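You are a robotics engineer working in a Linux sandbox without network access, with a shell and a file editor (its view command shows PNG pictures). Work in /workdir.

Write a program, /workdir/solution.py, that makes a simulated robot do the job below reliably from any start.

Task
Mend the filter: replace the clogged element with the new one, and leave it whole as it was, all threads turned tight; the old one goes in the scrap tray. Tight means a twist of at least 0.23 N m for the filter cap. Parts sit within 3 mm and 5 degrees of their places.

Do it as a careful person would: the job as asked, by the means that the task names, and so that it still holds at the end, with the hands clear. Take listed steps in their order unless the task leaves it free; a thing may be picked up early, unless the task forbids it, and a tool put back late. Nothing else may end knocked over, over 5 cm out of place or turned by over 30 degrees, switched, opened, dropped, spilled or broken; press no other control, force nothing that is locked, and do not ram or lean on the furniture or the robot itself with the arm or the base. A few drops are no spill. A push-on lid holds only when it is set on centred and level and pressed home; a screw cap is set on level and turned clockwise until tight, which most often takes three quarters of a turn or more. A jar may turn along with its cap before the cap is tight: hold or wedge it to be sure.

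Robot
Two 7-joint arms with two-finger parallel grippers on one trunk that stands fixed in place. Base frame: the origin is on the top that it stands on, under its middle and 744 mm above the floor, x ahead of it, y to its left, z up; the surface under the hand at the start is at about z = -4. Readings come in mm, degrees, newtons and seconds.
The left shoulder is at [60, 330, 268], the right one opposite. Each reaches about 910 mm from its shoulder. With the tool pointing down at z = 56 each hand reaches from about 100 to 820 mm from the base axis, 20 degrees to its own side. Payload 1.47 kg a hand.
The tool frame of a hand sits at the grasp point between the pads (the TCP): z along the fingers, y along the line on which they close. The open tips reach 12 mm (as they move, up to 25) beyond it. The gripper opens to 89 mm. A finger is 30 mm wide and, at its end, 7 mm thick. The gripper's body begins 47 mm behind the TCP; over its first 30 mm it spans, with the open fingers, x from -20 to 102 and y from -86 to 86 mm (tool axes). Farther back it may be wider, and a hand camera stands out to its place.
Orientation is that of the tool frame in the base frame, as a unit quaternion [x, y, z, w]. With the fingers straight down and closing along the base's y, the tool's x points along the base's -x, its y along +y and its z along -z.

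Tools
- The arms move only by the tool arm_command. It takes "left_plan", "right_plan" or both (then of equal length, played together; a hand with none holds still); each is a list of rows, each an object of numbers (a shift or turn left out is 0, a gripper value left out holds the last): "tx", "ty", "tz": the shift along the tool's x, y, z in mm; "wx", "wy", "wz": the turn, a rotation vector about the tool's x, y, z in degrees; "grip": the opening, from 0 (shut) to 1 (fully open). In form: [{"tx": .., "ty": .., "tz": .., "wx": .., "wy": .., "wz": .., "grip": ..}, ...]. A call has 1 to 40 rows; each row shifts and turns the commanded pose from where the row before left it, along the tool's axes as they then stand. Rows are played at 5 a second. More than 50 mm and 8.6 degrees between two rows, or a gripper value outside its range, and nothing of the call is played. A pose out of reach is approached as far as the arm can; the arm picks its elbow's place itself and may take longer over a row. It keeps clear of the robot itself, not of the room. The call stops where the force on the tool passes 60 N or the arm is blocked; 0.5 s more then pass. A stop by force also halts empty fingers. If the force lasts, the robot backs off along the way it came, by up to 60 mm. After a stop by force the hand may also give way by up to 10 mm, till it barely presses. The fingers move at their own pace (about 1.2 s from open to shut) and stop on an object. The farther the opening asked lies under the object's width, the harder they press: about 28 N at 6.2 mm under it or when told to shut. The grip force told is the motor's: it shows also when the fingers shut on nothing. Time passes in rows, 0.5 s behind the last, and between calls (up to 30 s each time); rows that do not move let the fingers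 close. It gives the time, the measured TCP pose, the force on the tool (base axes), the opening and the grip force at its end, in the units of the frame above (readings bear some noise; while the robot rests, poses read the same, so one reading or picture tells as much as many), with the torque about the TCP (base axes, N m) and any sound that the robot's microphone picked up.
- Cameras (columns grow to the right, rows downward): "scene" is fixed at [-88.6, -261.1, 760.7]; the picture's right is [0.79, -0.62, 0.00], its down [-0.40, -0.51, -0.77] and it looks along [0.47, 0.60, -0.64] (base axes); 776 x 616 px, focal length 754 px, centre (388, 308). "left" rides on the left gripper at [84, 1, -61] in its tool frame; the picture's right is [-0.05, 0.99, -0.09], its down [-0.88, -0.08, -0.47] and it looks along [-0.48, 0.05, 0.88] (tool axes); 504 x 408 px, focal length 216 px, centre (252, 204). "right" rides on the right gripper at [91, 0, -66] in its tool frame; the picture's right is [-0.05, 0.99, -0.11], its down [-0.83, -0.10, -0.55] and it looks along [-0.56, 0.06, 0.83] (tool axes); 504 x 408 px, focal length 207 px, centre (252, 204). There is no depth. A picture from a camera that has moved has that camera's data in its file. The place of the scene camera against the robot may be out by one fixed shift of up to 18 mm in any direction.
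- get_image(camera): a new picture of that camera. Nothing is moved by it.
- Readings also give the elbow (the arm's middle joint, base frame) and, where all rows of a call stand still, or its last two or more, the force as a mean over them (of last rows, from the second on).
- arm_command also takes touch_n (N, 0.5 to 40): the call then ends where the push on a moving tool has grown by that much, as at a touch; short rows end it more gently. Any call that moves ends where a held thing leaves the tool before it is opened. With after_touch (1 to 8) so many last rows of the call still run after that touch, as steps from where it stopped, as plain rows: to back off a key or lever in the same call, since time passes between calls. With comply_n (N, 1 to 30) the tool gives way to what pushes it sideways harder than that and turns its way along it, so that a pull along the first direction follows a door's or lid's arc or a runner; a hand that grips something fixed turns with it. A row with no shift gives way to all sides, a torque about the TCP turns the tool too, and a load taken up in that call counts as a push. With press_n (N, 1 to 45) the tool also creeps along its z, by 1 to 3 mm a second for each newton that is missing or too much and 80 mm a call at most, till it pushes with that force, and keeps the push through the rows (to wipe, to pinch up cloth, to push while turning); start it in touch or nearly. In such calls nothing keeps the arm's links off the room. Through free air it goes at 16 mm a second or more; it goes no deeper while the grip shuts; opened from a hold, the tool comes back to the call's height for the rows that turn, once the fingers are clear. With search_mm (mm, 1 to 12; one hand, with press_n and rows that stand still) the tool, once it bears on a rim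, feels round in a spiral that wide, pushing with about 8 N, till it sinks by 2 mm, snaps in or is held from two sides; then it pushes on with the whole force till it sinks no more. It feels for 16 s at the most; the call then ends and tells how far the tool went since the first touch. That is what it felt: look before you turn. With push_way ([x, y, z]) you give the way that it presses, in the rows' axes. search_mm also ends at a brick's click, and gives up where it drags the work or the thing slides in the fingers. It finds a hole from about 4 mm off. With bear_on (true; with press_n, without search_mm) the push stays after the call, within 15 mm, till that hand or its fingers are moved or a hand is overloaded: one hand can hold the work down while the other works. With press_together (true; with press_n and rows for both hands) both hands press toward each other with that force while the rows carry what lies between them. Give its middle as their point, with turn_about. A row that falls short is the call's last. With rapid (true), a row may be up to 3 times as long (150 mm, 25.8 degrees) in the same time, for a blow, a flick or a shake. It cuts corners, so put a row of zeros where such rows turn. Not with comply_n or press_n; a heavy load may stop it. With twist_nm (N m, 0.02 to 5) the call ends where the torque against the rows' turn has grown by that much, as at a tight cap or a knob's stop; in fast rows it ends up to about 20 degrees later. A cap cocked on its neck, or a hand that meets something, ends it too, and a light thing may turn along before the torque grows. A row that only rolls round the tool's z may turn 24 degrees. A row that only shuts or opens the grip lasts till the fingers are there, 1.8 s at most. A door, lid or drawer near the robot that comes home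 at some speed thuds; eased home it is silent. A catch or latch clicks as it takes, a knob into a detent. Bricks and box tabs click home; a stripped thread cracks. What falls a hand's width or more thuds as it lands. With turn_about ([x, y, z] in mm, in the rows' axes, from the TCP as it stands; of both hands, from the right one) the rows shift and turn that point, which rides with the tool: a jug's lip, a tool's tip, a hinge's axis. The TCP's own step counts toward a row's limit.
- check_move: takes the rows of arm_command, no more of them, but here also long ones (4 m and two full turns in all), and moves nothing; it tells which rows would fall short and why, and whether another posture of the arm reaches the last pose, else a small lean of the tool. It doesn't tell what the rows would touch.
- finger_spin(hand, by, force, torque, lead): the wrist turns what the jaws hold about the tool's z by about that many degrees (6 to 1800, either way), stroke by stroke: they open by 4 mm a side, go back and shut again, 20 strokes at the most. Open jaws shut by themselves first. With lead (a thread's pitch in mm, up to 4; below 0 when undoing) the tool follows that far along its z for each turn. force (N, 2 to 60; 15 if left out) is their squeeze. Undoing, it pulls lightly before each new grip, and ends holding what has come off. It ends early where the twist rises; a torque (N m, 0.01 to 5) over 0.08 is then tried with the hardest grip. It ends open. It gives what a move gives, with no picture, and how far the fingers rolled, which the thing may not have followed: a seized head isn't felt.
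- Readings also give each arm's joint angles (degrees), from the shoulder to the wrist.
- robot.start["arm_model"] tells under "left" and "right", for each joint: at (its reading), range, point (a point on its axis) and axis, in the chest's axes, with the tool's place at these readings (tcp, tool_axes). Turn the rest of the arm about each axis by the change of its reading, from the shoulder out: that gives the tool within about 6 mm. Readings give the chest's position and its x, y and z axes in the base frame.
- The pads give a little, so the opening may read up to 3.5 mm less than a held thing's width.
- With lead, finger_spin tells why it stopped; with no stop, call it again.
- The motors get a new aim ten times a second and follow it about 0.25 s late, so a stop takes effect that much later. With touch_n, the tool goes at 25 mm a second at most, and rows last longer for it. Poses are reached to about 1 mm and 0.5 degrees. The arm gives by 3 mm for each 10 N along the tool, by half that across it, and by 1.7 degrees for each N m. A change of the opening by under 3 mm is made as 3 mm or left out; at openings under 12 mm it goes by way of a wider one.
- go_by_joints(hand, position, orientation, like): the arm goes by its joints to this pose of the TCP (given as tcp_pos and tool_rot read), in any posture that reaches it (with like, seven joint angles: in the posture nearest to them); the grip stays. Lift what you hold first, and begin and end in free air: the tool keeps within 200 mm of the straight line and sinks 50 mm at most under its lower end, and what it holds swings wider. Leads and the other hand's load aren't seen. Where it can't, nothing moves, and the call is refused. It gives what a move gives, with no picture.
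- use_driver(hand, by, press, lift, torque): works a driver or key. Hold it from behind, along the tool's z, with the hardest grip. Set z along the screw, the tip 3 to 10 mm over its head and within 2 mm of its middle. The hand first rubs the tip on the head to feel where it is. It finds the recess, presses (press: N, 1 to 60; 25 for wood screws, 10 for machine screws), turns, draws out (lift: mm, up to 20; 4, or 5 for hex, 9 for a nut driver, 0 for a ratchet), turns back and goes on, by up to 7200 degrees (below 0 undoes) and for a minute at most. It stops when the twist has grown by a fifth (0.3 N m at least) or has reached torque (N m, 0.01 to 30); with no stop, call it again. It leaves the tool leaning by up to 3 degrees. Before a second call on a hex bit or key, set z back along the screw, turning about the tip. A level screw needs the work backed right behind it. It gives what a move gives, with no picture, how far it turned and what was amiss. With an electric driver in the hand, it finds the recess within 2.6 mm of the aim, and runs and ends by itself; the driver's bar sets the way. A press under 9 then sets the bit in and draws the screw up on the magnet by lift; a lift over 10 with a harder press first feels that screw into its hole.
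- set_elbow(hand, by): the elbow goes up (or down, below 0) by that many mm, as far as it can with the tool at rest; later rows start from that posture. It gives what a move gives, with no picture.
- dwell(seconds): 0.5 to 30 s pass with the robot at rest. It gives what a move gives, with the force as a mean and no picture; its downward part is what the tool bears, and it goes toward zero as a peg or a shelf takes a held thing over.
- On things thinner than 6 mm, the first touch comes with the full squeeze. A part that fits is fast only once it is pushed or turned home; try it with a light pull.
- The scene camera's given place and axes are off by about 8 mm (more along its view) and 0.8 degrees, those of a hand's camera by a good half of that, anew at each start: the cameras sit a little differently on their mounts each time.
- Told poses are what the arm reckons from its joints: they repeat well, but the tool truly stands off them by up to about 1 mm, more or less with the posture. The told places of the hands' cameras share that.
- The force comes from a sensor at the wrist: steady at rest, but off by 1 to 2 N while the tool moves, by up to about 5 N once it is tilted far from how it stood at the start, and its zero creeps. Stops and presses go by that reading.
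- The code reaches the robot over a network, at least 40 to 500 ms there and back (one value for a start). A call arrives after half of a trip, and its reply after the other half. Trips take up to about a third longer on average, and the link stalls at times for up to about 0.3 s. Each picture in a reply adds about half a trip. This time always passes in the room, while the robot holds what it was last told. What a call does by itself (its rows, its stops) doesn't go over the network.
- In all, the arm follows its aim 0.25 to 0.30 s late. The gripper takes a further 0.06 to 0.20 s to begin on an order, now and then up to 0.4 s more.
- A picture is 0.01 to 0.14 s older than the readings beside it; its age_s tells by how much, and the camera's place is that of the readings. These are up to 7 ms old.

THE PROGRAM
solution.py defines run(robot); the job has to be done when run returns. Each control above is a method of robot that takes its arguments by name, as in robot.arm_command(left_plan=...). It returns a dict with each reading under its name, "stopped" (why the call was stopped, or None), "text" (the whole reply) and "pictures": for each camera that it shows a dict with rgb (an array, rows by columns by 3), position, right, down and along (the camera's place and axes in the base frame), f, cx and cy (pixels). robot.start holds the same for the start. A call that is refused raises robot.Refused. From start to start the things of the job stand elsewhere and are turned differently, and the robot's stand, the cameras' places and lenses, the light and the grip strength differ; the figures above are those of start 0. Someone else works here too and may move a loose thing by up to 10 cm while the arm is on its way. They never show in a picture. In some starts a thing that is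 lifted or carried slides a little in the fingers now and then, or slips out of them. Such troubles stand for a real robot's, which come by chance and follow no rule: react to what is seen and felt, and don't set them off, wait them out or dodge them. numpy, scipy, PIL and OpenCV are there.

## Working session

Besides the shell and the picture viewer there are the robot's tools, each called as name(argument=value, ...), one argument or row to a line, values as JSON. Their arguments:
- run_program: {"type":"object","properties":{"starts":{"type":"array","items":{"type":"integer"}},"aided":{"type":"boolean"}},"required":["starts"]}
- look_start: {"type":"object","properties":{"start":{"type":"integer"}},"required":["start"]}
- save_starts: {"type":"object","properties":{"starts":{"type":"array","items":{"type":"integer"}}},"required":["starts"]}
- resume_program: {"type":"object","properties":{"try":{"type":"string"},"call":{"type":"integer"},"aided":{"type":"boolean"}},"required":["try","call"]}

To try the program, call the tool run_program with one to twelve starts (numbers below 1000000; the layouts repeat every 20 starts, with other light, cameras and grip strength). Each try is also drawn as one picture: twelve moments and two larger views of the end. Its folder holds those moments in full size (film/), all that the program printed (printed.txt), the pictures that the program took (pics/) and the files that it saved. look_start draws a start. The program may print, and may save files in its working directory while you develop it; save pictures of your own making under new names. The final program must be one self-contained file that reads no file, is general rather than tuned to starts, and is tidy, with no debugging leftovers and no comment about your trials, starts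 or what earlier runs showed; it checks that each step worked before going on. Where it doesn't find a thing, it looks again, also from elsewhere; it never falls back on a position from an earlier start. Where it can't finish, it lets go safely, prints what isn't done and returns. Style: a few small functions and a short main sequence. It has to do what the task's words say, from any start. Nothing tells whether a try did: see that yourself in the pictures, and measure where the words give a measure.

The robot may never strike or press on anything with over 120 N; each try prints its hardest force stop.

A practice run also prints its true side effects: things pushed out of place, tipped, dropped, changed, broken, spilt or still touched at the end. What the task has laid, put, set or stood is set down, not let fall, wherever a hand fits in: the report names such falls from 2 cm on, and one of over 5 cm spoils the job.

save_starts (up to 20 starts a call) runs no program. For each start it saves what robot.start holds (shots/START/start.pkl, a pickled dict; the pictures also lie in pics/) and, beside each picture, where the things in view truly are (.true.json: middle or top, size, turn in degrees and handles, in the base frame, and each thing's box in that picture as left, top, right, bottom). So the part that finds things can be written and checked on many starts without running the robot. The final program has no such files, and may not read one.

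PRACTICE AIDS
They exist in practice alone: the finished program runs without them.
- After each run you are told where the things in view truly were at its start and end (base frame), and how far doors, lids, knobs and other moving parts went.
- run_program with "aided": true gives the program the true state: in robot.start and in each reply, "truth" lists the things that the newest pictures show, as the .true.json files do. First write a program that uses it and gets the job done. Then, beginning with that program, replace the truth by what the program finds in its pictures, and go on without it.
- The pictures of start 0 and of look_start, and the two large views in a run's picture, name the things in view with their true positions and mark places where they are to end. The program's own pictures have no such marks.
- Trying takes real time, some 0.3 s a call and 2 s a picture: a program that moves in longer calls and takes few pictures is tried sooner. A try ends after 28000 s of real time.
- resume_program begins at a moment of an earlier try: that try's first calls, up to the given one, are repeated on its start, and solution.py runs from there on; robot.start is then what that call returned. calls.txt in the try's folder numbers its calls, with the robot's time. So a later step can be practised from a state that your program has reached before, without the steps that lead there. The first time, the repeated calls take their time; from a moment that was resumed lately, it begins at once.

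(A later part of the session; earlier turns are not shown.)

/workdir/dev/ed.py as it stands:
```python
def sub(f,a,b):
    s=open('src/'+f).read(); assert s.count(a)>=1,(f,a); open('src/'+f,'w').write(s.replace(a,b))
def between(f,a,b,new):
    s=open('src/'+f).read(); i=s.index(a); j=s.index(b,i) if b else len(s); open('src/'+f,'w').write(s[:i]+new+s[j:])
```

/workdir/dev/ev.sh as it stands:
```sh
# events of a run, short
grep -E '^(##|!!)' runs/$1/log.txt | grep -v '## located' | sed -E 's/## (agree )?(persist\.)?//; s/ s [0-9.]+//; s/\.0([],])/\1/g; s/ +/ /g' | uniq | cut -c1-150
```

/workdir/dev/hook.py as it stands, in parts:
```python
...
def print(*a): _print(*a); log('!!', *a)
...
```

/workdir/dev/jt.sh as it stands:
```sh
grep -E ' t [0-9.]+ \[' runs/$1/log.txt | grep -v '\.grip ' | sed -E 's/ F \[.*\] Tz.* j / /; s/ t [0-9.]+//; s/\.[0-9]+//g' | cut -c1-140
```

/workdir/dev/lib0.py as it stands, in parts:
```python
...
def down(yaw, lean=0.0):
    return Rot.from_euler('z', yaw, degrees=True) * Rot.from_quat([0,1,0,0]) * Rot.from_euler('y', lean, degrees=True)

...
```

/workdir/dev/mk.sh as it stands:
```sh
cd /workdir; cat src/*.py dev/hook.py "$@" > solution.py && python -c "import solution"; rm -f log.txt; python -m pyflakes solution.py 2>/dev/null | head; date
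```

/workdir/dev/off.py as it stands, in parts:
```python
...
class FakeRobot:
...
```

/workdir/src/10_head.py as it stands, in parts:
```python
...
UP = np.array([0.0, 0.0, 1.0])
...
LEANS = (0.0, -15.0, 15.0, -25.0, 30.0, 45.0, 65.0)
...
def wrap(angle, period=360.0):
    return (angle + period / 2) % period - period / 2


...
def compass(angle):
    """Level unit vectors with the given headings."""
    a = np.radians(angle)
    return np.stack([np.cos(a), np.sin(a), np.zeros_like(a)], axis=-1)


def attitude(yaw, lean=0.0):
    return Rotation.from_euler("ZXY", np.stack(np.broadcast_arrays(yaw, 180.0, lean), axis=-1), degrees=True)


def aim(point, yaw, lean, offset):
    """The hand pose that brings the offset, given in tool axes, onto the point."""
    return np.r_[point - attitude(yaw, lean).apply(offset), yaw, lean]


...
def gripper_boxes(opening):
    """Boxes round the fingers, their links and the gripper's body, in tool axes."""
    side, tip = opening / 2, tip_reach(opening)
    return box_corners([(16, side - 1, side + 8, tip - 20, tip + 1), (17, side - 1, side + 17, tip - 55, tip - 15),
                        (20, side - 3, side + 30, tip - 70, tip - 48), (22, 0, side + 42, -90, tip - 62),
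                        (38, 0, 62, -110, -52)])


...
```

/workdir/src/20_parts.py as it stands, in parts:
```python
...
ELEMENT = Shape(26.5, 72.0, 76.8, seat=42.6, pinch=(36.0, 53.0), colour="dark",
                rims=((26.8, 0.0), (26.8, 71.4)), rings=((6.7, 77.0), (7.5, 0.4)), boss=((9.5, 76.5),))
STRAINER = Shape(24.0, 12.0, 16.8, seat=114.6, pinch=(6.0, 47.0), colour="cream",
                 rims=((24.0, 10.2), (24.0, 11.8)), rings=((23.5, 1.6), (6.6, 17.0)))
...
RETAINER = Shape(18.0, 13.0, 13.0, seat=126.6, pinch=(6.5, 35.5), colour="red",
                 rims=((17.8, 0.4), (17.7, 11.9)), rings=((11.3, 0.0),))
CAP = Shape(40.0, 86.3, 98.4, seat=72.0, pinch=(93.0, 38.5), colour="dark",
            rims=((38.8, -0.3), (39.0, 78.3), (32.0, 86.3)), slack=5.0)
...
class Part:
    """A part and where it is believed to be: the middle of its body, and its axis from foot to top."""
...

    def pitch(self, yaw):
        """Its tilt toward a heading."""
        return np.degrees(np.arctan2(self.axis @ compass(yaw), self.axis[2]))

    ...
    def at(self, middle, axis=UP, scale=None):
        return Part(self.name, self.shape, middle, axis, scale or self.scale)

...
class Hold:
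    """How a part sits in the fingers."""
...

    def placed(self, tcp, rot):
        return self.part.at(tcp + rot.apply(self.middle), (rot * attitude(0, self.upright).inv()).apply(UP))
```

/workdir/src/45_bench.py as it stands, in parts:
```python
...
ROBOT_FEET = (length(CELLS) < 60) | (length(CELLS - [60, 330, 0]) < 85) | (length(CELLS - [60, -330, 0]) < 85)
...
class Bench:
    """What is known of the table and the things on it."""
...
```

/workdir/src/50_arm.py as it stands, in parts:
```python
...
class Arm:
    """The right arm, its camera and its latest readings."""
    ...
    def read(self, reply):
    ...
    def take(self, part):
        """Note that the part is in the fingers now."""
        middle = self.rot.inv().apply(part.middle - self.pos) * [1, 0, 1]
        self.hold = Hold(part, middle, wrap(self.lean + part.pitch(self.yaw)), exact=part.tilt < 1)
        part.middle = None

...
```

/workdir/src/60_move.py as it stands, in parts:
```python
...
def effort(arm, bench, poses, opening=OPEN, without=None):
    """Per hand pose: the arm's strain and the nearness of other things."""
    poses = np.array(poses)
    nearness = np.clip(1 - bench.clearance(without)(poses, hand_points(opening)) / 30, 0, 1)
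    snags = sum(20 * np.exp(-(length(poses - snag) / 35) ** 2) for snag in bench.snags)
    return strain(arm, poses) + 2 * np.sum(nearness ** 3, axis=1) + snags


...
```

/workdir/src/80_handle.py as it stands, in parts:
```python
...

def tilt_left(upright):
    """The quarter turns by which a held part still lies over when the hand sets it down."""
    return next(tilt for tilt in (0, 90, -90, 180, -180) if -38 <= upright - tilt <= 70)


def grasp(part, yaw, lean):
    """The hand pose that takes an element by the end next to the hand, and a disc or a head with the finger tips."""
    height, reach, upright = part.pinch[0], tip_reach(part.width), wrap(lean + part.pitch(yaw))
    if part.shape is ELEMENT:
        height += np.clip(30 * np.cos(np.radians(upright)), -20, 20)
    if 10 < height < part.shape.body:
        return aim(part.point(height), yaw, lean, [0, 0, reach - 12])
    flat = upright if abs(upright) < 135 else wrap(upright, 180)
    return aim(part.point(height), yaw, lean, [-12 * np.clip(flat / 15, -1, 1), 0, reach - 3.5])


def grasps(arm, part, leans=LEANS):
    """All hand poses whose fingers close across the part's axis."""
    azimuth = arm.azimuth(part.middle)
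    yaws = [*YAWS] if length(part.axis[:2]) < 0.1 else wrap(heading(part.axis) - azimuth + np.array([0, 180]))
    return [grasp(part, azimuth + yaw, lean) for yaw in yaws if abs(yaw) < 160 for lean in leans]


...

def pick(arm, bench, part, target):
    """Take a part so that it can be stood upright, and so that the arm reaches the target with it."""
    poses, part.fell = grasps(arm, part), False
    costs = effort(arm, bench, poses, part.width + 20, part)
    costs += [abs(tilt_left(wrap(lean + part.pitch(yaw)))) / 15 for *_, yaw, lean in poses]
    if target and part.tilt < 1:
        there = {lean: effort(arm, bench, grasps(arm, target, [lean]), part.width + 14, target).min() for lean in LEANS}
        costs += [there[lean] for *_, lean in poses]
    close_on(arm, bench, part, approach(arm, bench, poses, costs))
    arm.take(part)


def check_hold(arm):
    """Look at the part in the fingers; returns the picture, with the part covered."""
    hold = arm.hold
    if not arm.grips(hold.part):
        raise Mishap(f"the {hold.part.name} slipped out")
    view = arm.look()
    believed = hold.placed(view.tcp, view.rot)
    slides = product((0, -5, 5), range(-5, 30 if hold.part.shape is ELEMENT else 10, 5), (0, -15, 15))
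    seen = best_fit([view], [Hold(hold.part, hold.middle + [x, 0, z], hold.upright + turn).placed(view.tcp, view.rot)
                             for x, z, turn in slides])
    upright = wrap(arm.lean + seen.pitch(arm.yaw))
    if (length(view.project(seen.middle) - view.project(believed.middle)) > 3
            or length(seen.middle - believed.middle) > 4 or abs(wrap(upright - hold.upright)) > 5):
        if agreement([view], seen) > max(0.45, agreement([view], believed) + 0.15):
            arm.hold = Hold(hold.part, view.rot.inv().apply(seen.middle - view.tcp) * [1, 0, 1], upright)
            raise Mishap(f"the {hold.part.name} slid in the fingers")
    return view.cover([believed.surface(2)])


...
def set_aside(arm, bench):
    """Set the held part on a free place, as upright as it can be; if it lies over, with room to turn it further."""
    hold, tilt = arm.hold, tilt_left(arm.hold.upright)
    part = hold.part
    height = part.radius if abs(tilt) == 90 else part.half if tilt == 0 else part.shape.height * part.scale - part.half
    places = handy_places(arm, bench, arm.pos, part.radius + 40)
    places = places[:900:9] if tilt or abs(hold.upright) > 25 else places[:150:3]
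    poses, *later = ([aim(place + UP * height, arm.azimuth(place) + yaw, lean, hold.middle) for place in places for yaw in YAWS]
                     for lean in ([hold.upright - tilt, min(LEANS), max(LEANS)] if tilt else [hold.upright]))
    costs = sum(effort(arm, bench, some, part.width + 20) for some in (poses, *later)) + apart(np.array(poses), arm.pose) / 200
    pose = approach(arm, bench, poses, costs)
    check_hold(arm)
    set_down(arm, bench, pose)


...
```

run_program(
  starts=[112,113,114,115,116,117,118,119,120,121,122,123],
  aided=true,
)

```text
start 112: the program ran to its end; ended at 775 s after 411 calls; force stops 0; side effects: none; picture: runs/025_start112/film.png
truly, at the start (base frame, mm): new element middle [237.0, 343.0, 30.0], turned 118.0 degrees; filter cap middle [250.0, 160.0, 99.0], turned -79.0 degrees; diesel scrap top [140.0, 42.0, -3.0], turned -77.0 degrees; leaflet middle [526.0, 207.0, 133.0], turned -64.0 degrees; scrap tray middle [140.0, 42.0, 5.0], turned -77.0 degrees
truly, at the end (base frame, mm): new element middle [250.0, 160.0, 69.0], turned 22.0 degrees; filter cap middle [250.0, 160.0, 99.0], turned -178.0 degrees; clogged element middle [140.0, 45.0, 34.0], turned -99.0 degrees; diesel scrap top [140.0, 42.0, -3.0], turned -77.0 degrees; scrap tray middle [140.0, 42.0, 5.0], turned -77.0 degrees; leaflet middle [526.0, 207.0, 133.0], turned -64.0 degrees
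The filter is mended.

start 113: the program ran to its end; ended at 763 s after 412 calls; force stops 0; side effects: none; picture: runs/025_start113/film.png
truly, at the start (base frame, mm): new element middle [178.0, 124.0, 38.0], turned 15.0 degrees; filter cap middle [243.0, 20.0, 113.0], turned 31.0 degrees; diesel scrap top [118.0, -168.0, 3.0], turned -94.0 degrees; leaflet middle [523.0, 116.0, 130.0], turned -107.0 degrees
truly, at the end (base frame, mm): new element middle [243.0, 20.0, 80.0], turned -28.0 degrees; filter cap middle [243.0, 20.0, 112.0], turned 163.0 degrees; clogged element middle [115.0, -165.0, 42.0], turned -79.0 degrees; diesel scrap top [118.0, -168.0, 3.0], turned -94.0 degrees; leaflet middle [523.0, 116.0, 130.0], turned -107.0 degrees; scrap tray middle [118.0, -168.0, 12.0], turned -94.0 degrees
The filter is mended.

start 114: the program ran to its end; ended at 838 s after 415 calls; force stops 0; side effects: none; picture: runs/025_start114/film.png
truly, at the start (base frame, mm): new element middle [318.0, 288.0, 40.0], turned -122.0 degrees; filter cap middle [277.0, 172.0, 117.0], turned -85.0 degrees; diesel scrap top [145.0, -18.0, 3.0], turned -85.0 degrees; leaflet middle [577.0, 207.0, 140.0], turned -80.0 degrees; scrap tray middle [145.0, -18.0, 11.0], turned -85.0 degrees
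truly, at the end (base frame, mm): new element middle [277.0, 173.0, 84.0], turned -168.0 degrees; filter cap middle [277.0, 172.0, 117.0], turned 170.0 degrees; clogged element middle [146.0, -19.0, 44.0], turned -137.0 degrees; diesel scrap top [146.0, -17.0, 3.0], turned -85.0 degrees; scrap tray middle [146.0, -17.0, 11.0], turned -85.0 degrees; leaflet middle [577.0, 207.0, 140.0], turned -80.0 degrees
The filter is mended.

start 115: the program ran to its end; ended at 1020 s after 502 calls; force stops 0; side effects: none; picture: runs/025_start115/film.png
truly, at the start (base frame, mm): new element middle [256.0, 356.0, 28.0], turned -51.0 degrees; filter cap middle [278.0, 147.0, 98.0], turned 122.0 degrees; diesel scrap top [375.0, -18.0, -4.0], turned -80.0 degrees; leaflet middle [580.0, 102.0, 116.0], turned -92.0 degrees; scrap tray middle [375.0, -18.0, 4.0], turned -80.0 degrees
truly, at the end (base frame, mm): new element middle [278.0, 147.0, 67.0], turned 111.0 degrees; filter cap middle [278.0, 147.0, 96.0], turned -19.0 degrees; clogged element middle [374.0, -15.0, 32.0], turned 22.0 degrees; diesel scrap top [375.0, -18.0, -4.0], turned -80.0 degrees; scrap tray middle [375.0, -18.0, 4.0], turned -80.0 degrees; leaflet middle [580.0, 102.0, 116.0], turned -92.0 degrees
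Trying again: the new element slid in the fingers
The filter is mended.

start 116: the program ran to its end; ended at 2098 s after 941 calls; force stops 0; side effects: none; picture: runs/025_start116/film.png
truly, at the start (base frame, mm): new element middle [215.0, 207.0, 30.0], turned 122.0 degrees; filter cap middle [286.0, 90.0, 101.0], turned -99.0 degrees; diesel scrap top [247.0, -99.0, -2.0], turned -34.0 degrees; leaflet middle [517.0, 30.0, 123.0], turned -71.0 degrees; scrap tray middle [247.0, -99.0, 6.0], turned -34.0 degrees
truly, at the end (base frame, mm): filter cap middle [286.0, 90.0, 98.0], turned -39.0 degrees; clogged element middle [246.0, -100.0, 34.0], turned -175.0 degrees; diesel scrap top [247.0, -99.0, -2.0], turned -34.0 degrees; leaflet middle [517.0, 30.0, 123.0], turned -71.0 degrees; scrap tray middle [247.0, -99.0, 6.0], turned -34.0 degrees
Trying again: stopped in row 26 (right hand): the held thing left the tool; the commanded pose is now the measured one
Trying again: stopped in row 12 (right hand): the held thing left the tool; the commanded pose is now the measured one
Trying again: stopped in row 5 (right hand): the held thing left the tool; the commanded pose is now the measured one
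Trying again: the retainer slid in the fingers
Trying again: stopped in row 25 (right hand): the held thing left the tool; the commanded pose is now the measured one
The filter is mended.

start 117: the program ran to its end; ended at 840 s after 413 calls; force stops 0; side effects: none; picture: runs/025_start117/film.png
truly, at the start (base frame, mm): new element middle [163.0, 180.0, 31.0], turned -108.0 degrees; filter cap middle [314.0, 94.0, 105.0], turned -93.0 degrees; diesel scrap top [287.0, -111.0, -4.0], turned -119.0 degrees; leaflet middle [565.0, -48.0, 119.0], turned -82.0 degrees; scrap tray middle [287.0, -111.0, 4.0], turned -119.0 degrees
truly, at the end (base frame, mm): new element middle [314.0, 94.0, 74.0], turned -83.0 degrees; filter cap middle [314.0, 94.0, 105.0], turned 175.0 degrees; clogged element middle [291.0, -109.0, 35.0], turned -138.0 degrees; diesel scrap top [287.0, -111.0, -4.0], turned -119.0 degrees; scrap tray middle [287.0, -111.0, 4.0], turned -119.0 degrees; leaflet middle [565.0, -48.0, 119.0], turned -82.0 degrees
The filter is mended.

start 118: the program ran to its end; ended at 706 s after 421 calls; force stops 0; side effects: none; picture: runs/025_start118/film.png
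truly, at the start (base frame, mm): new element middle [326.0, 181.0, 31.0], turned 92.0 degrees; filter cap middle [305.0, 7.0, 100.0], turned 86.0 degrees; diesel scrap top [164.0, -145.0, 0.0], turned -96.0 degrees; leaflet middle [536.0, -101.0, 131.0], turned -105.0 degrees; scrap tray middle [164.0, -145.0, 8.0], turned -96.0 degrees
truly, at the end (base frame, mm): new element middle [306.0, 7.0, 70.0], turned 99.0 degrees; filter cap middle [305.0, 7.0, 98.0], turned -77.0 degrees; clogged element middle [165.0, -145.0, 35.0], turned -86.0 degrees; diesel scrap top [164.0, -145.0, 0.0], turned -96.0 degrees; leaflet middle [536.0, -101.0, 131.0], turned -105.0 degrees; scrap tray middle [164.0, -145.0, 8.0], turned -96.0 degrees
The filter is mended.

start 119: the program ran to its end; ended at 743 s after 415 calls; force stops 0; side effects: none; picture: runs/025_start119/film.png
truly, at the start (base frame, mm): new element middle [326.0, 162.0, 36.0], turned -47.0 degrees; filter cap middle [320.0, 36.0, 111.0], turned -105.0 degrees; diesel scrap top [226.0, -161.0, 1.0], turned -81.0 degrees; scrap tray middle [226.0, -161.0, 10.0], turned -81.0 degrees
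truly, at the end (base frame, mm): new element middle [320.0, 36.0, 79.0], turned -54.0 degrees; filter cap middle [320.0, 36.0, 111.0], turned -86.0 degrees; clogged element middle [225.0, -161.0, 40.0], turned -114.0 degrees; diesel scrap top [226.0, -161.0, 1.0], turned -81.0 degrees; scrap tray middle [226.0, -161.0, 10.0], turned -81.0 degrees; leaflet middle [638.0, 37.0, 124.0], turned -106.0 degrees
The filter is mended.

start 120: the program ran to its end; ended at 1341 s after 791 calls; force stops 0; side effects: none; picture: runs/025_start120/film.png
truly, at the start (base frame, mm): new element middle [270.0, 303.0, 32.0], turned -62.0 degrees; filter cap middle [291.0, 160.0, 103.0], turned 177.0 degrees; diesel scrap top [379.0, 22.0, 0.0], turned -79.0 degrees; leaflet middle [578.0, 255.0, 121.0], turned -94.0 degrees; scrap tray middle [379.0, 22.0, 8.0], turned -79.0 degrees
truly, at the end (base frame, mm): new element middle [290.0, 160.0, 72.0], turned -114.0 degrees; filter cap middle [291.0, 160.0, 101.0], turned 14.0 degrees; clogged element middle [380.0, 25.0, 36.0], turned -67.0 degrees; diesel scrap top [380.0, 23.0, 0.0], turned -79.0 degrees; scrap tray middle [380.0, 23.0, 8.0], turned -79.0 degrees
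Trying again: the retainer slid in the fingers
Trying again: stopped in row 12 (right hand): the held thing left the tool; the commanded pose is now the measured one
Trying again: stopped in row 14 (right hand): the held thing left the tool; the commanded pose is now the measured one
Trying again: the hand met something on its way to the cap
Trying again: the hand met something on its way to the cap
Trying again: the hand met something on its way to the cap
Trying again: the hand met something on its way to the cap
Trying again: the hand met something on its way to the cap
Trying again: the hand met something on its way to the cap
Trying again: the cap slid in the fingers
The filter is mended.

start 121: the program ran to its end; ended at 695 s after 418 calls; force stops 0; side effects: none; picture: runs/025_start121/film.png
truly, at the start (base frame, mm): new element middle [220.0, 249.0, 37.0], turned -85.0 degrees; filter cap middle [245.0, 57.0, 109.0], turned -93.0 degrees; diesel scrap top [258.0, -142.0, 3.0], turned -64.0 degrees; leaflet middle [534.0, -79.0, 135.0], turned -99.0 degrees
truly, at the end (base frame, mm): new element middle [246.0, 57.0, 78.0], turned -36.0 degrees; filter cap middle [245.0, 57.0, 109.0], turned -64.0 degrees; clogged element middle [259.0, -145.0, 41.0], turned -114.0 degrees; diesel scrap top [258.0, -142.0, 3.0], turned -64.0 degrees; leaflet middle [534.0, -79.0, 135.0], turned -99.0 degrees; scrap tray middle [258.0, -142.0, 11.0], turned -64.0 degrees
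The filter is mended.

start 122: the program ran to its end; ended at 764 s after 440 calls; force stops 0; side effects: none; picture: runs/025_start122/film.png
truly, at the start (base frame, mm): new element middle [248.0, 217.0, 35.0], turned -62.0 degrees; filter cap middle [240.0, 89.0, 114.0], turned 160.0 degrees; diesel scrap top [170.0, -172.0, -2.0], turned -129.0 degrees; leaflet middle [549.0, -45.0, 122.0], turned -79.0 degrees
truly, at the end (base frame, mm): new element middle [241.0, 89.0, 79.0], turned -109.0 degrees; filter cap middle [240.0, 89.0, 112.0], turned -24.0 degrees; clogged element middle [171.0, -174.0, 39.0], turned -133.0 degrees; diesel scrap top [170.0, -172.0, -2.0], turned -129.0 degrees; leaflet middle [549.0, -45.0, 122.0], turned -79.0 degrees; scrap tray middle [170.0, -172.0, 6.0], turned -129.0 degrees
The filter is mended.

start 123: the program ran to its end; ended at 743 s after 434 calls; force stops 0; side effects: none; picture: runs/025_start123/film.png
truly, at the start (base frame, mm): new element middle [204.0, 47.0, 33.0], turned 153.0 degrees; filter cap middle [318.0, -91.0, 113.0], turned -129.0 degrees; diesel scrap top [164.0, -174.0, -5.0], turned -53.0 degrees; leaflet middle [545.0, -92.0, 120.0], turned -107.0 degrees; scrap tray middle [164.0, -174.0, 3.0], turned -53.0 degrees
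truly, at the end (base frame, mm): filter cap middle [318.0, -91.0, 110.0], turned 16.0 degrees; clogged element middle [166.0, -174.0, 36.0], turned -85.0 degrees; diesel scrap top [164.0, -174.0, -5.0], turned -53.0 degrees; leaflet middle [545.0, -92.0, 120.0], turned -107.0 degrees; scrap tray middle [164.0, -174.0, 3.0], turned -53.0 degrees
The filter is mended.
```

```bash
cd /workdir; bash dev/ev.sh 025_start116 | tail -n +6 | sed -E 's/stopped in row ([0-9]+).*left the tool.*/SLIP \1/; s/(take_off|install|scrap)\.//; s/ foot//' | cut -c1-125; echo; bash dev/ev.sh 025_start120 | tail -n 40 | sed -E 's/stopped in row ([0-9]+).*left the tool.*/SLIP \1/; s/(take_off|install|scrap)\.//; s/ foot//' | cut -c1-125
```

```text
locate cap [285.17 89.8 55.47] tilt 0.2 A 0.83 | true ([286, 90], [55, 147], 0)
set_aside.check_hold cap [139.77 48.55 141.43] tilt 3.7 A 0.83 | true ([141, 50], [144, 236], 0)
set_aside.check_hold cap [139.99 48.9 144.4 ] tilt 0.3 A 0.80 | true ([141, 50], [144, 236], 0)
lower 1.13 [-0.06 -0.02 1.13]
locate cap [139.79 49.97 -4.61] tilt 0.4 A 0.84 | true ([141, 51], [-6, 86], 0)
locate retainer [285.12 90.07 113.4 ] tilt 2.0 A 0.93 | true ([286, 90], [112, 124], 0)
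lower 0.92 [0.24 0.59 0.92]
locate retainer [239.83 289.96 -4.55] tilt 1.6 A 0.96 | true ([241, 291], [-6, 6], 0)
locate strainer [285.03 89.93 101.25] tilt 0.5 A 0.94 | true ([286, 90], [101, 117], 0)
!! Trying again: SLIP 26
locate strainer [ 395.39 -261.6 10.81] tilt 178.0 A 0.84 | true ([390, -248], [-16, 44], 127)
lower 4.46 [-0.34 -0.16 4.46]
locate strainer [ 339.05 -365.09 19.4 ] tilt 89.4 A 0.78 | true ([339, -373], [-15, 48], 90)
lower 0.87 [-0.17 0.2 0.87]
locate strainer [ 416.4 -432.02 -4.73] tilt 1.5 A 0.91 | true ([417, -432], [-6, 10], 0)
locate clogged element [285.13 90.19 34.47] tilt 0.3 A 0.79 | true ([286, 90], [34, 105], 0)
lower 0.61 [0.29 1.02 0.61]
locate clogged element [ 244.53 -100.03 -0.27] tilt 0.2 A 0.90 | true ([246, -100], [-2, 70], 0)
locate new element [214.31 206.33 -4.79] tilt 0.1 A 0.91 | true ([215, 207], [-6, 66], 0)
lower -0.31 [ 0.05 -0.24 -0.31]
locate new element [285.92 89.81 34.73] tilt 0.2 A 0.82 | true ([287, 90], [34, 105], 0)
locate strainer [ 416.33 -432.18 -4.3 ] tilt 1.0 A 0.89 | true ([417, -432], [-6, 10], 0)
lower 0.9 [0.45 0.47 0.9 ]
locate strainer [285.28 89.87 101.86] tilt 1.5 A 0.92 | true ([286, 90], [101, 117], 0)
locate retainer [239.87 289.97 -4.86] tilt 1.6 A 0.95 | true ([241, 291], [-6, 6], 0)
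!! Trying again: SLIP 12
locate retainer [283.75 178.37 11.86] tilt 90.1 A 0.87 | true ([281, 175], [-12, 34], 90)
locate strainer [285.38 90.19 101.83] tilt 0.4 A 0.90 | true ([286, 90], [101, 117], 0)
locate retainer [276.08 169.97 11.42] tilt 91.0 A 0.82 | true ([281, 175], [-12, 34], 90)
!! Trying again: SLIP 5
locate retainer [186.62 193.49 -5.03] tilt 7.6 A 0.04 | true ([164, 150], [-7, 31], 77)
locate retainer [170.55 122.84 7.07] tilt 178.3 A 0.92 | true ([164, 150], [-7, 31], 77)
locate strainer [285.28 90.15 102.07] tilt 0.2 A 0.90 | true ([286, 90], [101, 117], 0)
locate retainer [170.7 122.9 7.46] tilt 177.8 A 0.92 | true ([164, 150], [-7, 31], 77)
lower 9.94 [-0.02 -0.29 9.94]
locate retainer [ 357.94 -256.37 7.62] tilt 179.8 A 0.95 | true ([380, -250], [-2, 45], 89)
lower 8.75 [ 0.23 -0.13 8.75]
locate retainer [ 370.99 -168.29 12.34] tilt 91.3 A 0.82 | true ([373, -174], [-12, 35], 90)
lower 2.31 [0.28 0.89 2.31]
locate retainer [ 318.59 -248.33 7.79] tilt 178.8 A 0.94 | true ([319, -248], [-6, 7], 179)
lower 9.28 [-0.42 0.34 9.28]
locate retainer [ 392.4 -213.41 7.61] tilt 178.3 A 0.92 | true ([393, -214], [-6, 6], 180)
lower 9.12 [0.04 0.25 9.12]
locate retainer [ 431.34 -324.19 12.08] tilt 91.9 A 0.91 | true ([434, -330], [-13, 35], 93)
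set_aside.check_hold retainer [ 456.74 -453.22 115.16] tilt 2.0 A 0.99 | true ([456, -454], [115, 128], 1)
set_aside.check_hold retainer [ 459.47 -450.24 117.41] tilt 0.3 A 0.07 | true ([456, -454], [115, 128], 1)
!! Trying again: the retainer slid in the fingers
lower 0.25 [ 0.73 -0.06 0.25]
locate retainer [ 479.96 -450.95 -4.79] tilt 0.6 A 0.92 | true ([481, -451], [-6, 6], 0)
locate strainer [285.08 89.85 101.92] tilt 1.3 A 0.92 | true ([286, 90], [101, 117], 0)
locate retainer [ 480.07 -451.75 -5.46] tilt 0.2 A 0.90 | true ([481, -451], [-6, 6], 0)
!! Trying again: SLIP 25
locate retainer [ 493.39 -439.39 -11.27] tilt 35.4 A 0.12 | true ([466, -404], [-5, 8], 180)
locate retainer [ 465.64 -403.55 7.29] tilt 178.6 A 0.92 | true ([466, -404], [-5, 8], 180)
locate strainer [285.4 89.95 101.42] tilt 0.5 A 0.93 | true ([286, 90], [101, 117], 0)
locate retainer [ 465.44 -403.35 7.06] tilt 177.0 A 0.92 | true ([466, -404], [-5, 8], 180)
lower 9.24 [-0.2 -0.05 9.24]
locate retainer [ 442.51 -356.64 7.59] tilt 178.5 A 0.94 | true ([443, -357], [-6, 6], 180)
set_aside.check_hold retainer [ 373.43 -243.02 124.06] tilt 75.9 A 0.68 | true ([380, -250], [128, 165], 90)
set_aside.check_hold retainer [ 384.46 -254.66 145.46] tilt 90.0 A 0.66 | true ([380, -250], [128, 165], 90)
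lower 9.51 [0.46 0.21 9.51]
locate retainer [ 378.94 -259.37 12.05] tilt 90.8 A 0.82 | true ([376, -255], [-9, 31], 90)
lower 0.83 [-0.14 0.38 0.83]
locate retainer [ 443.06 -354.98 12.07] tilt 91.3 A 0.82 | true ([442, -350], [-7, 29], 90)
set_aside.check_hold retainer [ 419.7 -250.81 118.23] tilt 5.8 A 0.98 | true ([419, -250], [118, 131], 1)
set_aside.check_hold retainer [ 419.68 -250.31 118.82] tilt 0.3 A 0.90 | true ([419, -250], [118, 131], 1)
lower 0.71 [ 0.92 -1.29 0.71]
locate retainer [ 419.82 -250.75 -4.82] tilt 2.8 A 0.91 | true ([421, -251], [-6, 6], 0)
lower -0.92 [-0.29 0.09 -0.92]
locate retainer [285.31 89.06 113.22] tilt 1.2 A 0.94 | true ([286, 89], [112, 124], 0)
locate cap [139.81 49.94 -4.86] tilt 0.2 A 0.90 | true ([141, 51], [-6, 86], 0)
lower 1.21 [0.68 0.29 1.21]
locate cap [285.36 89.59 62.84] tilt 0.5 A 0.81 | true ([286, 90], [62, 154], 0)
feel 144.34
!! The filter is mended.

locate cap [125.98 119.71 31.94] tilt 89.4 A 0.72 | true ([120, 165], [-11, 77], 90)
!! Trying again: the hand met something on its way to the cap
locate cap [125.77 117.54 30.76] tilt 89.4 A 0.74 | true ([120, 163], [-11, 75], 90)
locate retainer [290.31 160.94 114.79] tilt 1.4 A 0.96 | true ([291, 160], [115, 127], 0)
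locate cap [125.89 117.61 31.07] tilt 89.4 A 0.74 | true ([120, 163], [-11, 75], 90)
!! Trying again: the hand met something on its way to the cap
locate cap [126.11 117.35 30.64] tilt 89.2 A 0.75 | true ([120, 162], [-11, 75], 90)
locate retainer [290.12 160.76 114.8 ] tilt 0.3 A 0.97 | true ([291, 160], [115, 127], 0)
locate cap [125.89 117.31 30.83] tilt 89.4 A 0.75 | true ([120, 162], [-11, 75], 90)
!! Trying again: the hand met something on its way to the cap
locate cap [126.11 116.81 31.12] tilt 89.5 A 0.73 | true ([120, 162], [-11, 75], 90)
locate retainer [290.18 160.91 114.84] tilt 0.2 A 0.97 | true ([291, 160], [115, 127], 0)
locate cap [126.28 116.8 30.9 ] tilt 89.3 A 0.74 | true ([120, 162], [-11, 75], 90)
!! Trying again: the hand met something on its way to the cap
locate cap [126.43 116.59 30.85] tilt 89.2 A 0.73 | true ([120, 162], [-11, 75], 90)
locate retainer [290.18 160.9 114.84] tilt 1.1 A 0.97 | true ([291, 160], [115, 127], 0)
locate cap [126.49 116.68 31.02] tilt 89.4 A 0.73 | true ([120, 162], [-11, 75], 90)
!! Trying again: the hand met something on its way to the cap
locate cap [126.41 116.33 30.93] tilt 89.2 A 0.74 | true ([120, 161], [-11, 75], 90)
locate retainer [290.23 160.87 114.72] tilt 0.8 A 0.96 | true ([291, 160], [115, 127], 0)
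locate cap [126.26 116.26 31.72] tilt 89.4 A 0.70 | true ([120, 161], [-11, 75], 90)
!! Trying again: the hand met something on its way to the cap
locate cap [129.59 116.56 32.13] tilt 89.5 A 0.78 | true ([122, 162], [-9, 74], 90)
locate retainer [290.1 160.94 114.81] tilt 1.5 A 0.97 | true ([291, 160], [115, 127], 0)
locate cap [129.44 116.54 32.38] tilt 89.2 A 0.72 | true ([122, 162], [-9, 74], 90)
set_aside.check_hold cap [268.62 -82. 173.83] tilt 71.9 A 0.35 | true ([241, -51], [148, 235], 90)
set_aside.check_hold cap [267.13 -80.34 192.93] tilt 89.8 A 0.26 | true ([241, -51], [148, 235], 90)
lower 0.25 [-0.17 -0.33 0.25]
locate cap [271.57 -84.79 31.8 ] tilt 89.5 A 0.70 | true ([241, -51], [-11, 75], 90)
set_aside.check_hold cap [164.86 49.49 116.77] tilt 5.4 A 0.65 | true ([160, 50], [114, 209], 1)
set_aside.check_hold cap [160.65 50.35 116.4 ] tilt 0.3 A 0.37 | true ([160, 50], [114, 209], 1)
!! Trying again: the cap slid in the fingers
lower 4.32 [-0.44 -0.59 4.32]
locate cap [158.11 49.77 -3.06] tilt 0.2 A 0.89 | true ([159, 49], [-4, 89], 0)
locate retainer [290.12 160.89 114.78] tilt 1.2 A 0.95 | true ([291, 160], [115, 127], 0)
locate cap [157.94 49.88 -2.95] tilt 0.1 A 0.89 | true ([159, 49], [-4, 89], 0)
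lower -0.09 [ 0.13 -0.04 -0.09]
locate cap [290.13 160.4 63.83] tilt 0.3 A 0.82 | true ([291, 160], [63, 155], 0)
feel 147.54
!! The filter is mended.
```

```bash
cd /workdir && grep -B16 '## lower 9.28' runs/025_start116/log.txt | grep -v 'CHECK\|inspect' | sed -E 's/ Tz [-0-9.]+//; s/ t [0-9.]+//' | cut -c1-170; grep -B2 -A1 'hand met something' runs/025_start120/log.txt | grep -v 'CHECK\|inspect\|!!\|regain\|rise' | sed -E 's/ Tz [-0-9.]+//; s/ t [0-9.]+//' | cut -c1-150; ls runs/025_start116/*check_hold*
```

```text
## located retainer foot [ 318.59 -248.33    7.79] tilt 178.8 s 0.935 | true ([319.0, -248.0], [-6.0, 7.0], 179)
549 install.pick.approach [320.4, -249.2, 132.7] F [-0.1, 0.7, 0.0] w 88.5 0.1 j [2, -34, 16, 163, 12, 51, 110]  
550 install.pick.approach [317.2, -250.0, 133.6] F [-0.4, 0.4, -0.1] w 88.5 0.1 j [26, -11, -5, 144, -6, 72, -8]  
551 pick.close_on.grip [317.1, -250.1, 133.5] F [-0.4, 0.4, 0.0] w 52.5 0.0 j [26, -11, -5, 144, -6, 72, -8]  
552 install.pick.close_on [321.7, -246.9, 41.9] F [-0.2, 0.3, -0.2] w 52.5 0.0 j [26, 4, -5, 147, -6, 54, -7]  
553 install.pick.close_on [316.9, -249.4, 26.5] F [-0.1, 0.6, -0.4] w 52.5 0.1 j [26, 6, -5, 148, -6, 51, -7]  
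554 close_on.grips.grip [317.1, -249.3, 26.7] F [0.0, 0.5, 0.0] w 33.3 28.0 j [26, 6, -5, 148, -6, 51, -7]  
556 install.set_aside.approach [318.1, -249.4, 144.9] F [-0.2, 0.2, -0.4] w 33.3 27.9 j [25, -12, -4, 142, -6, 74, -8]  
557 install.set_aside.approach [412.7, -251.1, 144.5] F [-0.4, 0.5, -0.2] w 33.3 28.0 j [105, -48, -111, 121, 9, 79, -123]  
558 check_hold.grips.grip [412.7, -251.0, 144.7] F [-0.4, 0.6, -0.1] w 33.3 27.3 j [105, -48, -111, 121, 9, 79, -123]  
559 install.set_aside.check_hold PIC
560 set_aside.set_down.lower [413.6, -252.0, 29.1] F [-0.2, 0.5, -0.4] w 33.3 28.1 j [114, -59, -125, 119, 1, 70, -129]  
561 set_aside.set_down.lower [413.6, -252.1, 29.0] F [-0.3, 0.5, -0.4] w 33.3 28.6 j [114, -59, -125, 119, 1, 70, -129]  
562 set_aside.set_down.lower [412.6, -251.0, 18.6] F [-0.6, 0.4, 0.4] w 33.3 28.0 j [115, -60, -126, 118, 0, 69, -129] stopped in row 14 (right hand): the force on the to
## lower 9.28 [-0.42  0.34  9.28]
408 install.pick.close_on [115.9, 192.4, 76.6] F [0.6, 0.2, -0.7] w 55.9 0.0 j [113, 18, -28, 131, 133, 19, -137] stopped in row 11 (right hand): the 
--
447 install.pick.close_on [117.8, 172.6, 77.4] F [0.8, 0.3, -0.8] w 55.9 0.0 j [56, 40, 14, 148, -26, -67, -12] stopped in row 9 (right hand): the for
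--
486 install.pick.close_on [114.0, 196.7, 75.3] F [0.8, 0.0, -0.3] w 55.9 0.1 j [66, 18, 23, 135, 50, -2, -62] stopped in row 12 (right hand): the forc
--
524 install.pick.close_on [118.5, 170.0, 77.2] F [1.5, 0.0, 1.5] w 55.9 1.2 j [79, 40, -10, 147, -28, -73, 3] stopped in row 11 (right hand): the forc
--
564 install.pick.close_on [114.2, 195.2, 75.8] F [0.9, 0.2, 0.9] w 55.9 0.3 j [67, 17, 23, 135, 56, -1, -67] stopped in row 12 (right hand): the force
--
605 install.pick.close_on [118.8, 168.0, 77.3] F [1.5, -0.2, 1.2] w 55.9 0.7 j [81, 40, -12, 147, -28, -74, 3] stopped in row 10 (right hand): the for
runs/025_start116/097_take_off.set_aside.check_hold.pkl
runs/025_start116/135_take_off.set_aside.check_hold.pkl
runs/025_start116/198_take_off.set_aside.check_hold.pkl
runs/025_start116/227_take_off.set_aside.check_hold.pkl
runs/025_start116/265_scrap.check_hold.pkl
runs/025_start116/304_install.check_hold.pkl
runs/025_start116/341_install.check_hold.pkl
runs/025_start116/474_install.set_aside.check_hold.pkl
runs/025_start116/503_install.set_aside.check_hold.pkl
runs/025_start116/531_install.set_aside.check_hold.pkl
runs/025_start116/559_install.set_aside.check_hold.pkl
runs/025_start116/588_install.set_aside.check_hold.pkl
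runs/025_start116/616_install.set_aside.check_hold.pkl
runs/025_start116/621_install.set_aside.check_hold.pkl
runs/025_start116/727_install.set_aside.check_hold.pkl
runs/025_start116/755_install.set_aside.check_hold.pkl
runs/025_start116/781_install.set_aside.check_hold.pkl
runs/025_start116/809_install.set_aside.check_hold.pkl
runs/025_start116/836_install.check_hold.pkl
runs/025_start116/873_install.check_hold.pkl
```

```bash
cd /workdir && python - <<'E'
exec(open('dev/ed.py').read())
sub('80_handle.py','flat = upright if abs(upright) < 135 else wrap(upright, 180)','flat = upright if part.tilt < 135 else wrap(upright, 180)')
sub('20_parts.py','''    def pitch(self, yaw):''','''    def rest(self, tilt):
        """The height of its middle when it stands upright, lies on its side or stands on its head."""
        return (self.half, self.radius, self.shape.height * self.scale - self.half)[abs(tilt) // 90]

    def pitch(self, yaw):''')
between('20_parts.py','    def placed(self, tcp, rot)',None,'''    @staticmethod
    def of(part, pose):
        middle = attitude(*pose[3:]).inv().apply(part.middle - pose[:3]) * [1, 0, 1]
        return Hold(part, middle, wrap(pose[4] + part.pitch(pose[3])), exact=part.tilt < 1)

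    @property
    def tilt_left(self):
        """The quarter turns by which the part still lies over when the hand sets it down."""
        return next(tilt for tilt in (0, 90, -90, 180, -180) if -38 <= self.upright - tilt <= 70)

    def placed(self, tcp, rot):
        return self.part.at(tcp + rot.apply(self.middle), (rot * attitude(0, self.upright).inv()).apply(UP))


''')
between('50_arm.py','        middle = self.rot.inv().apply(part.middle','        part.middle = None','''        self.hold = Hold.of(part, self.pose)
''')
between('80_handle.py','def tilt_left','def grasp(','')
between('80_handle.py','def pick(','    if target and part.tilt','''def clumsiness(part, pose):
    """A cost for a grasp that leaves the part lying, or whose fingers would meet the table or the cap's body."""
    hold = Hold.of(part, pose)
    fingers = gripper_boxes(part.width)[0] - hold.middle
    ends = (pose[4], part.drop), (hold.upright - hold.tilt_left, part.rest(hold.tilt_left))
    too_deep = sum(max(-attitude(0, lean).apply(fingers)[:, 2].min() - height, 0) for lean, height in ends)
    wrong_end = part.shape is CAP and (abs(hold.upright) > 95) != (part.tilt > 110)
    return abs(hold.tilt_left) / 10 + too_deep / 2 + 100 * wrong_end


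def pick(arm, bench, part, target):
    """Take a part so that it can be stood upright, and so that the arm reaches the target with it."""
    poses, part.fell = grasps(arm, part), False
    costs = effort(arm, bench, poses, part.width + 20, part) + [clumsiness(part, pose) for pose in poses]
''')
between('80_handle.py','    hold, tilt = arm.hold, tilt_left','    places = handy_places','''    hold = arm.hold
    part, tilt = hold.part, hold.tilt_left
''')
sub('80_handle.py','aim(place + UP * height,','aim(place + UP * part.rest(tilt),')
E
cat > dev/t23.py <<'E'
exec(open('/workdir/dev/off.py').read())
arm=Arm(FakeRobot('/workdir/runs/025_start116')); b=Bench(); b.bulky=ROBOT_FEET; b.tray=np.array([900,600,0.]),0
for sh,nm in ((RETAINER,'ret'),(STRAINER,'str'),(ELEMENT,'ele'),(CAP,'cap')):
  for ax in (UP,compass(20.),compass(110.),compass(200.),-UP):
   for xy in ((400,-200),(250,200)):
    p=Part(nm,sh,None,ax,.95); p.middle=np.r_[xy,p.rest(int(round(p.tilt)))]
    P=grasps(arm,p); c=effort(arm,b,P,p.width+20,p); d=np.array([clumsiness(p,q) for q in P]); o=[]
    for L in LEANS:
        i=min((i for i in range(len(P)) if P[i][4]==L),key=lambda i:c[i]+d[i]); o.append((c[i]+d[i],'%d>%d:%.1f+%.1f'%(L,Hold.of(p,P[i]).tilt_left,c[i],d[i])))
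    print(nm,round(p.tilt),xy,[s for _,s in sorted(o)[:3]])
E
python dev/t23.py
```

```text
ret 0 (400, -200) ['0>0:1.0+0.0', '-15>0:1.1+0.0', '-25>0:1.4+0.0']
ret 0 (250, 200) ['0>0:0.4+0.0', '-15>0:0.8+0.0', '-25>0:1.3+0.0']
ret 90 (400, -200) ['-25>0:1.3+0.0', '0>90:0.8+9.0', '-15>90:1.0+9.0']
ret 90 (250, 200) ['-25>0:3.5+0.0', '0>90:0.4+9.0', '-15>90:0.9+9.0']
ret 90 (400, -200) ['-25>0:1.7+0.0', '65>0:4.6+5.1', '0>90:1.2+9.0']
ret 90 (250, 200) ['-25>0:5.7+0.0', '0>90:0.4+9.0', '-15>90:1.1+9.0']
ret 90 (400, -200) ['0>-90:1.0+9.0', '-15>-90:1.1+9.0', '-25>-90:1.3+9.0']
ret 90 (250, 200) ['-25>0:1.9+0.0', '0>-90:0.5+9.0', '-15>-90:0.9+9.0']
ret 180 (400, -200) ['65>-90:4.5+9.0', '-25>90:1.4+14.1', '0>-180:1.0+18.0']
ret 180 (250, 200) ['65>-90:3.9+9.0', '-25>90:1.3+14.1', '0>-180:0.4+18.0']
str 0 (400, -200) ['0>0:1.0+0.0', '-15>0:1.1+0.0', '-25>0:1.4+0.1']
str 0 (250, 200) ['0>0:0.4+0.0', '-15>0:0.8+0.0', '15>0:1.3+0.0']
str 90 (400, -200) ['-25>0:1.3+0.0', '0>90:0.8+9.0', '-15>90:1.0+9.0']
str 90 (250, 200) ['-25>0:3.5+0.0', '0>90:0.4+9.0', '-15>90:0.9+9.0']
str 90 (400, -200) ['-25>0:1.7+0.0', '65>0:4.6+2.3', '0>90:1.2+9.0']
str 90 (250, 200) ['-25>0:5.6+0.0', '0>90:0.4+9.0', '-15>90:1.0+9.0']
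str 90 (400, -200) ['0>-90:0.9+9.0', '-15>-90:1.1+9.0', '-25>-90:1.3+9.0']
str 90 (250, 200) ['-25>0:1.9+0.0', '65>0:5.2+2.3', '0>-90:0.5+9.0']
str 180 (400, -200) ['-25>90:1.4+11.3', '65>-90:4.5+9.0', '0>-180:0.9+18.0']
str 180 (250, 200) ['-25>90:1.3+11.3', '65>-90:3.9+9.0', '0>-180:0.4+18.0']
ele 0 (400, -200) ['0>0:0.8+0.0', '-15>0:1.0+0.0', '-25>0:1.3+0.0']
ele 0 (250, 200) ['0>0:0.3+0.0', '-15>0:0.9+0.0', '15>0:1.3+0.0']
ele 90 (400, -200) ['-25>0:1.3+0.0', '0>90:0.9+9.0', '-15>90:1.0+9.0']
ele 90 (250, 200) ['-25>0:3.3+0.0', '0>90:0.5+9.0', '-15>90:0.9+9.0']
ele 90 (400, -200) ['-25>0:1.7+0.0', '65>0:4.6+0.0', '0>90:1.2+9.0']
ele 90 (250, 200) ['-25>0:5.4+0.0', '0>90:0.4+9.0', '-15>90:0.9+9.0']
ele 90 (400, -200) ['0>-90:0.9+9.0', '-15>-90:1.0+9.0', '-25>-90:1.3+9.0']
ele 90 (250, 200) ['-25>0:1.9+0.0', '65>0:5.2+0.0', '0>-90:0.5+9.0']
ele 180 (400, -200) ['-25>90:1.3+9.0', '65>-90:4.4+9.0', '0>-180:0.8+18.0']
ele 180 (250, 200) ['-25>90:1.3+9.0', '65>-90:3.9+9.0', '0>-180:0.3+18.0']
cap 0 (400, -200) ['0>0:0.6+0.0', '-15>0:1.0+0.0', '-25>0:1.3+0.0']
cap 0 (250, 200) ['0>0:0.3+0.0', '-15>0:0.8+0.0', '15>0:1.2+0.0']
cap 90 (400, -200) ['-25>0:1.3+0.0', '0>90:0.6+9.0', '-15>90:0.9+9.0']
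cap 90 (250, 200) ['-25>0:6.9+0.0', '0>90:0.4+9.0', '-15>90:3.3+9.0']
cap 90 (400, -200) ['-25>0:1.6+0.0', '65>0:4.5+0.0', '0>90:1.0+9.0']
cap 90 (250, 200) ['0>90:1.0+9.0', '-25>0:15.3+0.0', '15>-90:7.9+9.0']
cap 90 (400, -200) ['0>-90:1.1+9.0', '15>-90:5.1+9.0', '45>-90:14.2+9.0']
cap 90 (250, 200) ['-25>0:1.8+0.0', '65>0:7.7+0.0', '0>-90:0.5+9.0']
cap 180 (400, -200) ['-25>90:1.3+9.0', '65>-90:4.4+9.0', '0>-180:0.7+18.0']
cap 180 (250, 200) ['-25>90:1.3+9.0', '65>-90:3.8+9.0', '0>-180:0.3+18.0']
```

```bash
cd /workdir && python - <<'E'
exec(open('dev/ed.py').read())
sub('80_handle.py','too_deep / 2','too_deep')
E
timeout 500 python dev/smoke.py 3 | tail -3; bash dev/mk.sh; cat > dev/sv.sh <<'E'
bash dev/ev.sh $1 | sed -E 's/stopped in row ([0-9]+).*left the tool.*/SLIP \1/; s/(take_off|install|scrap)\.//; s/locate\.locate/locate/; s/ foot//; s/Trying again: //; s/([0-9])\.[0-9]+([] ])/\1\2/; s/([0-9])\.[0-9]+([] ])/\1\2/; s/([0-9])\.[0-9]+ ?\]/\1]/; s/true //; s/ element//' | cut -c1-125
E
```

```text
Trying again: the new element didn't go home
The filter is mended.
586 calls
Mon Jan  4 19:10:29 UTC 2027
```

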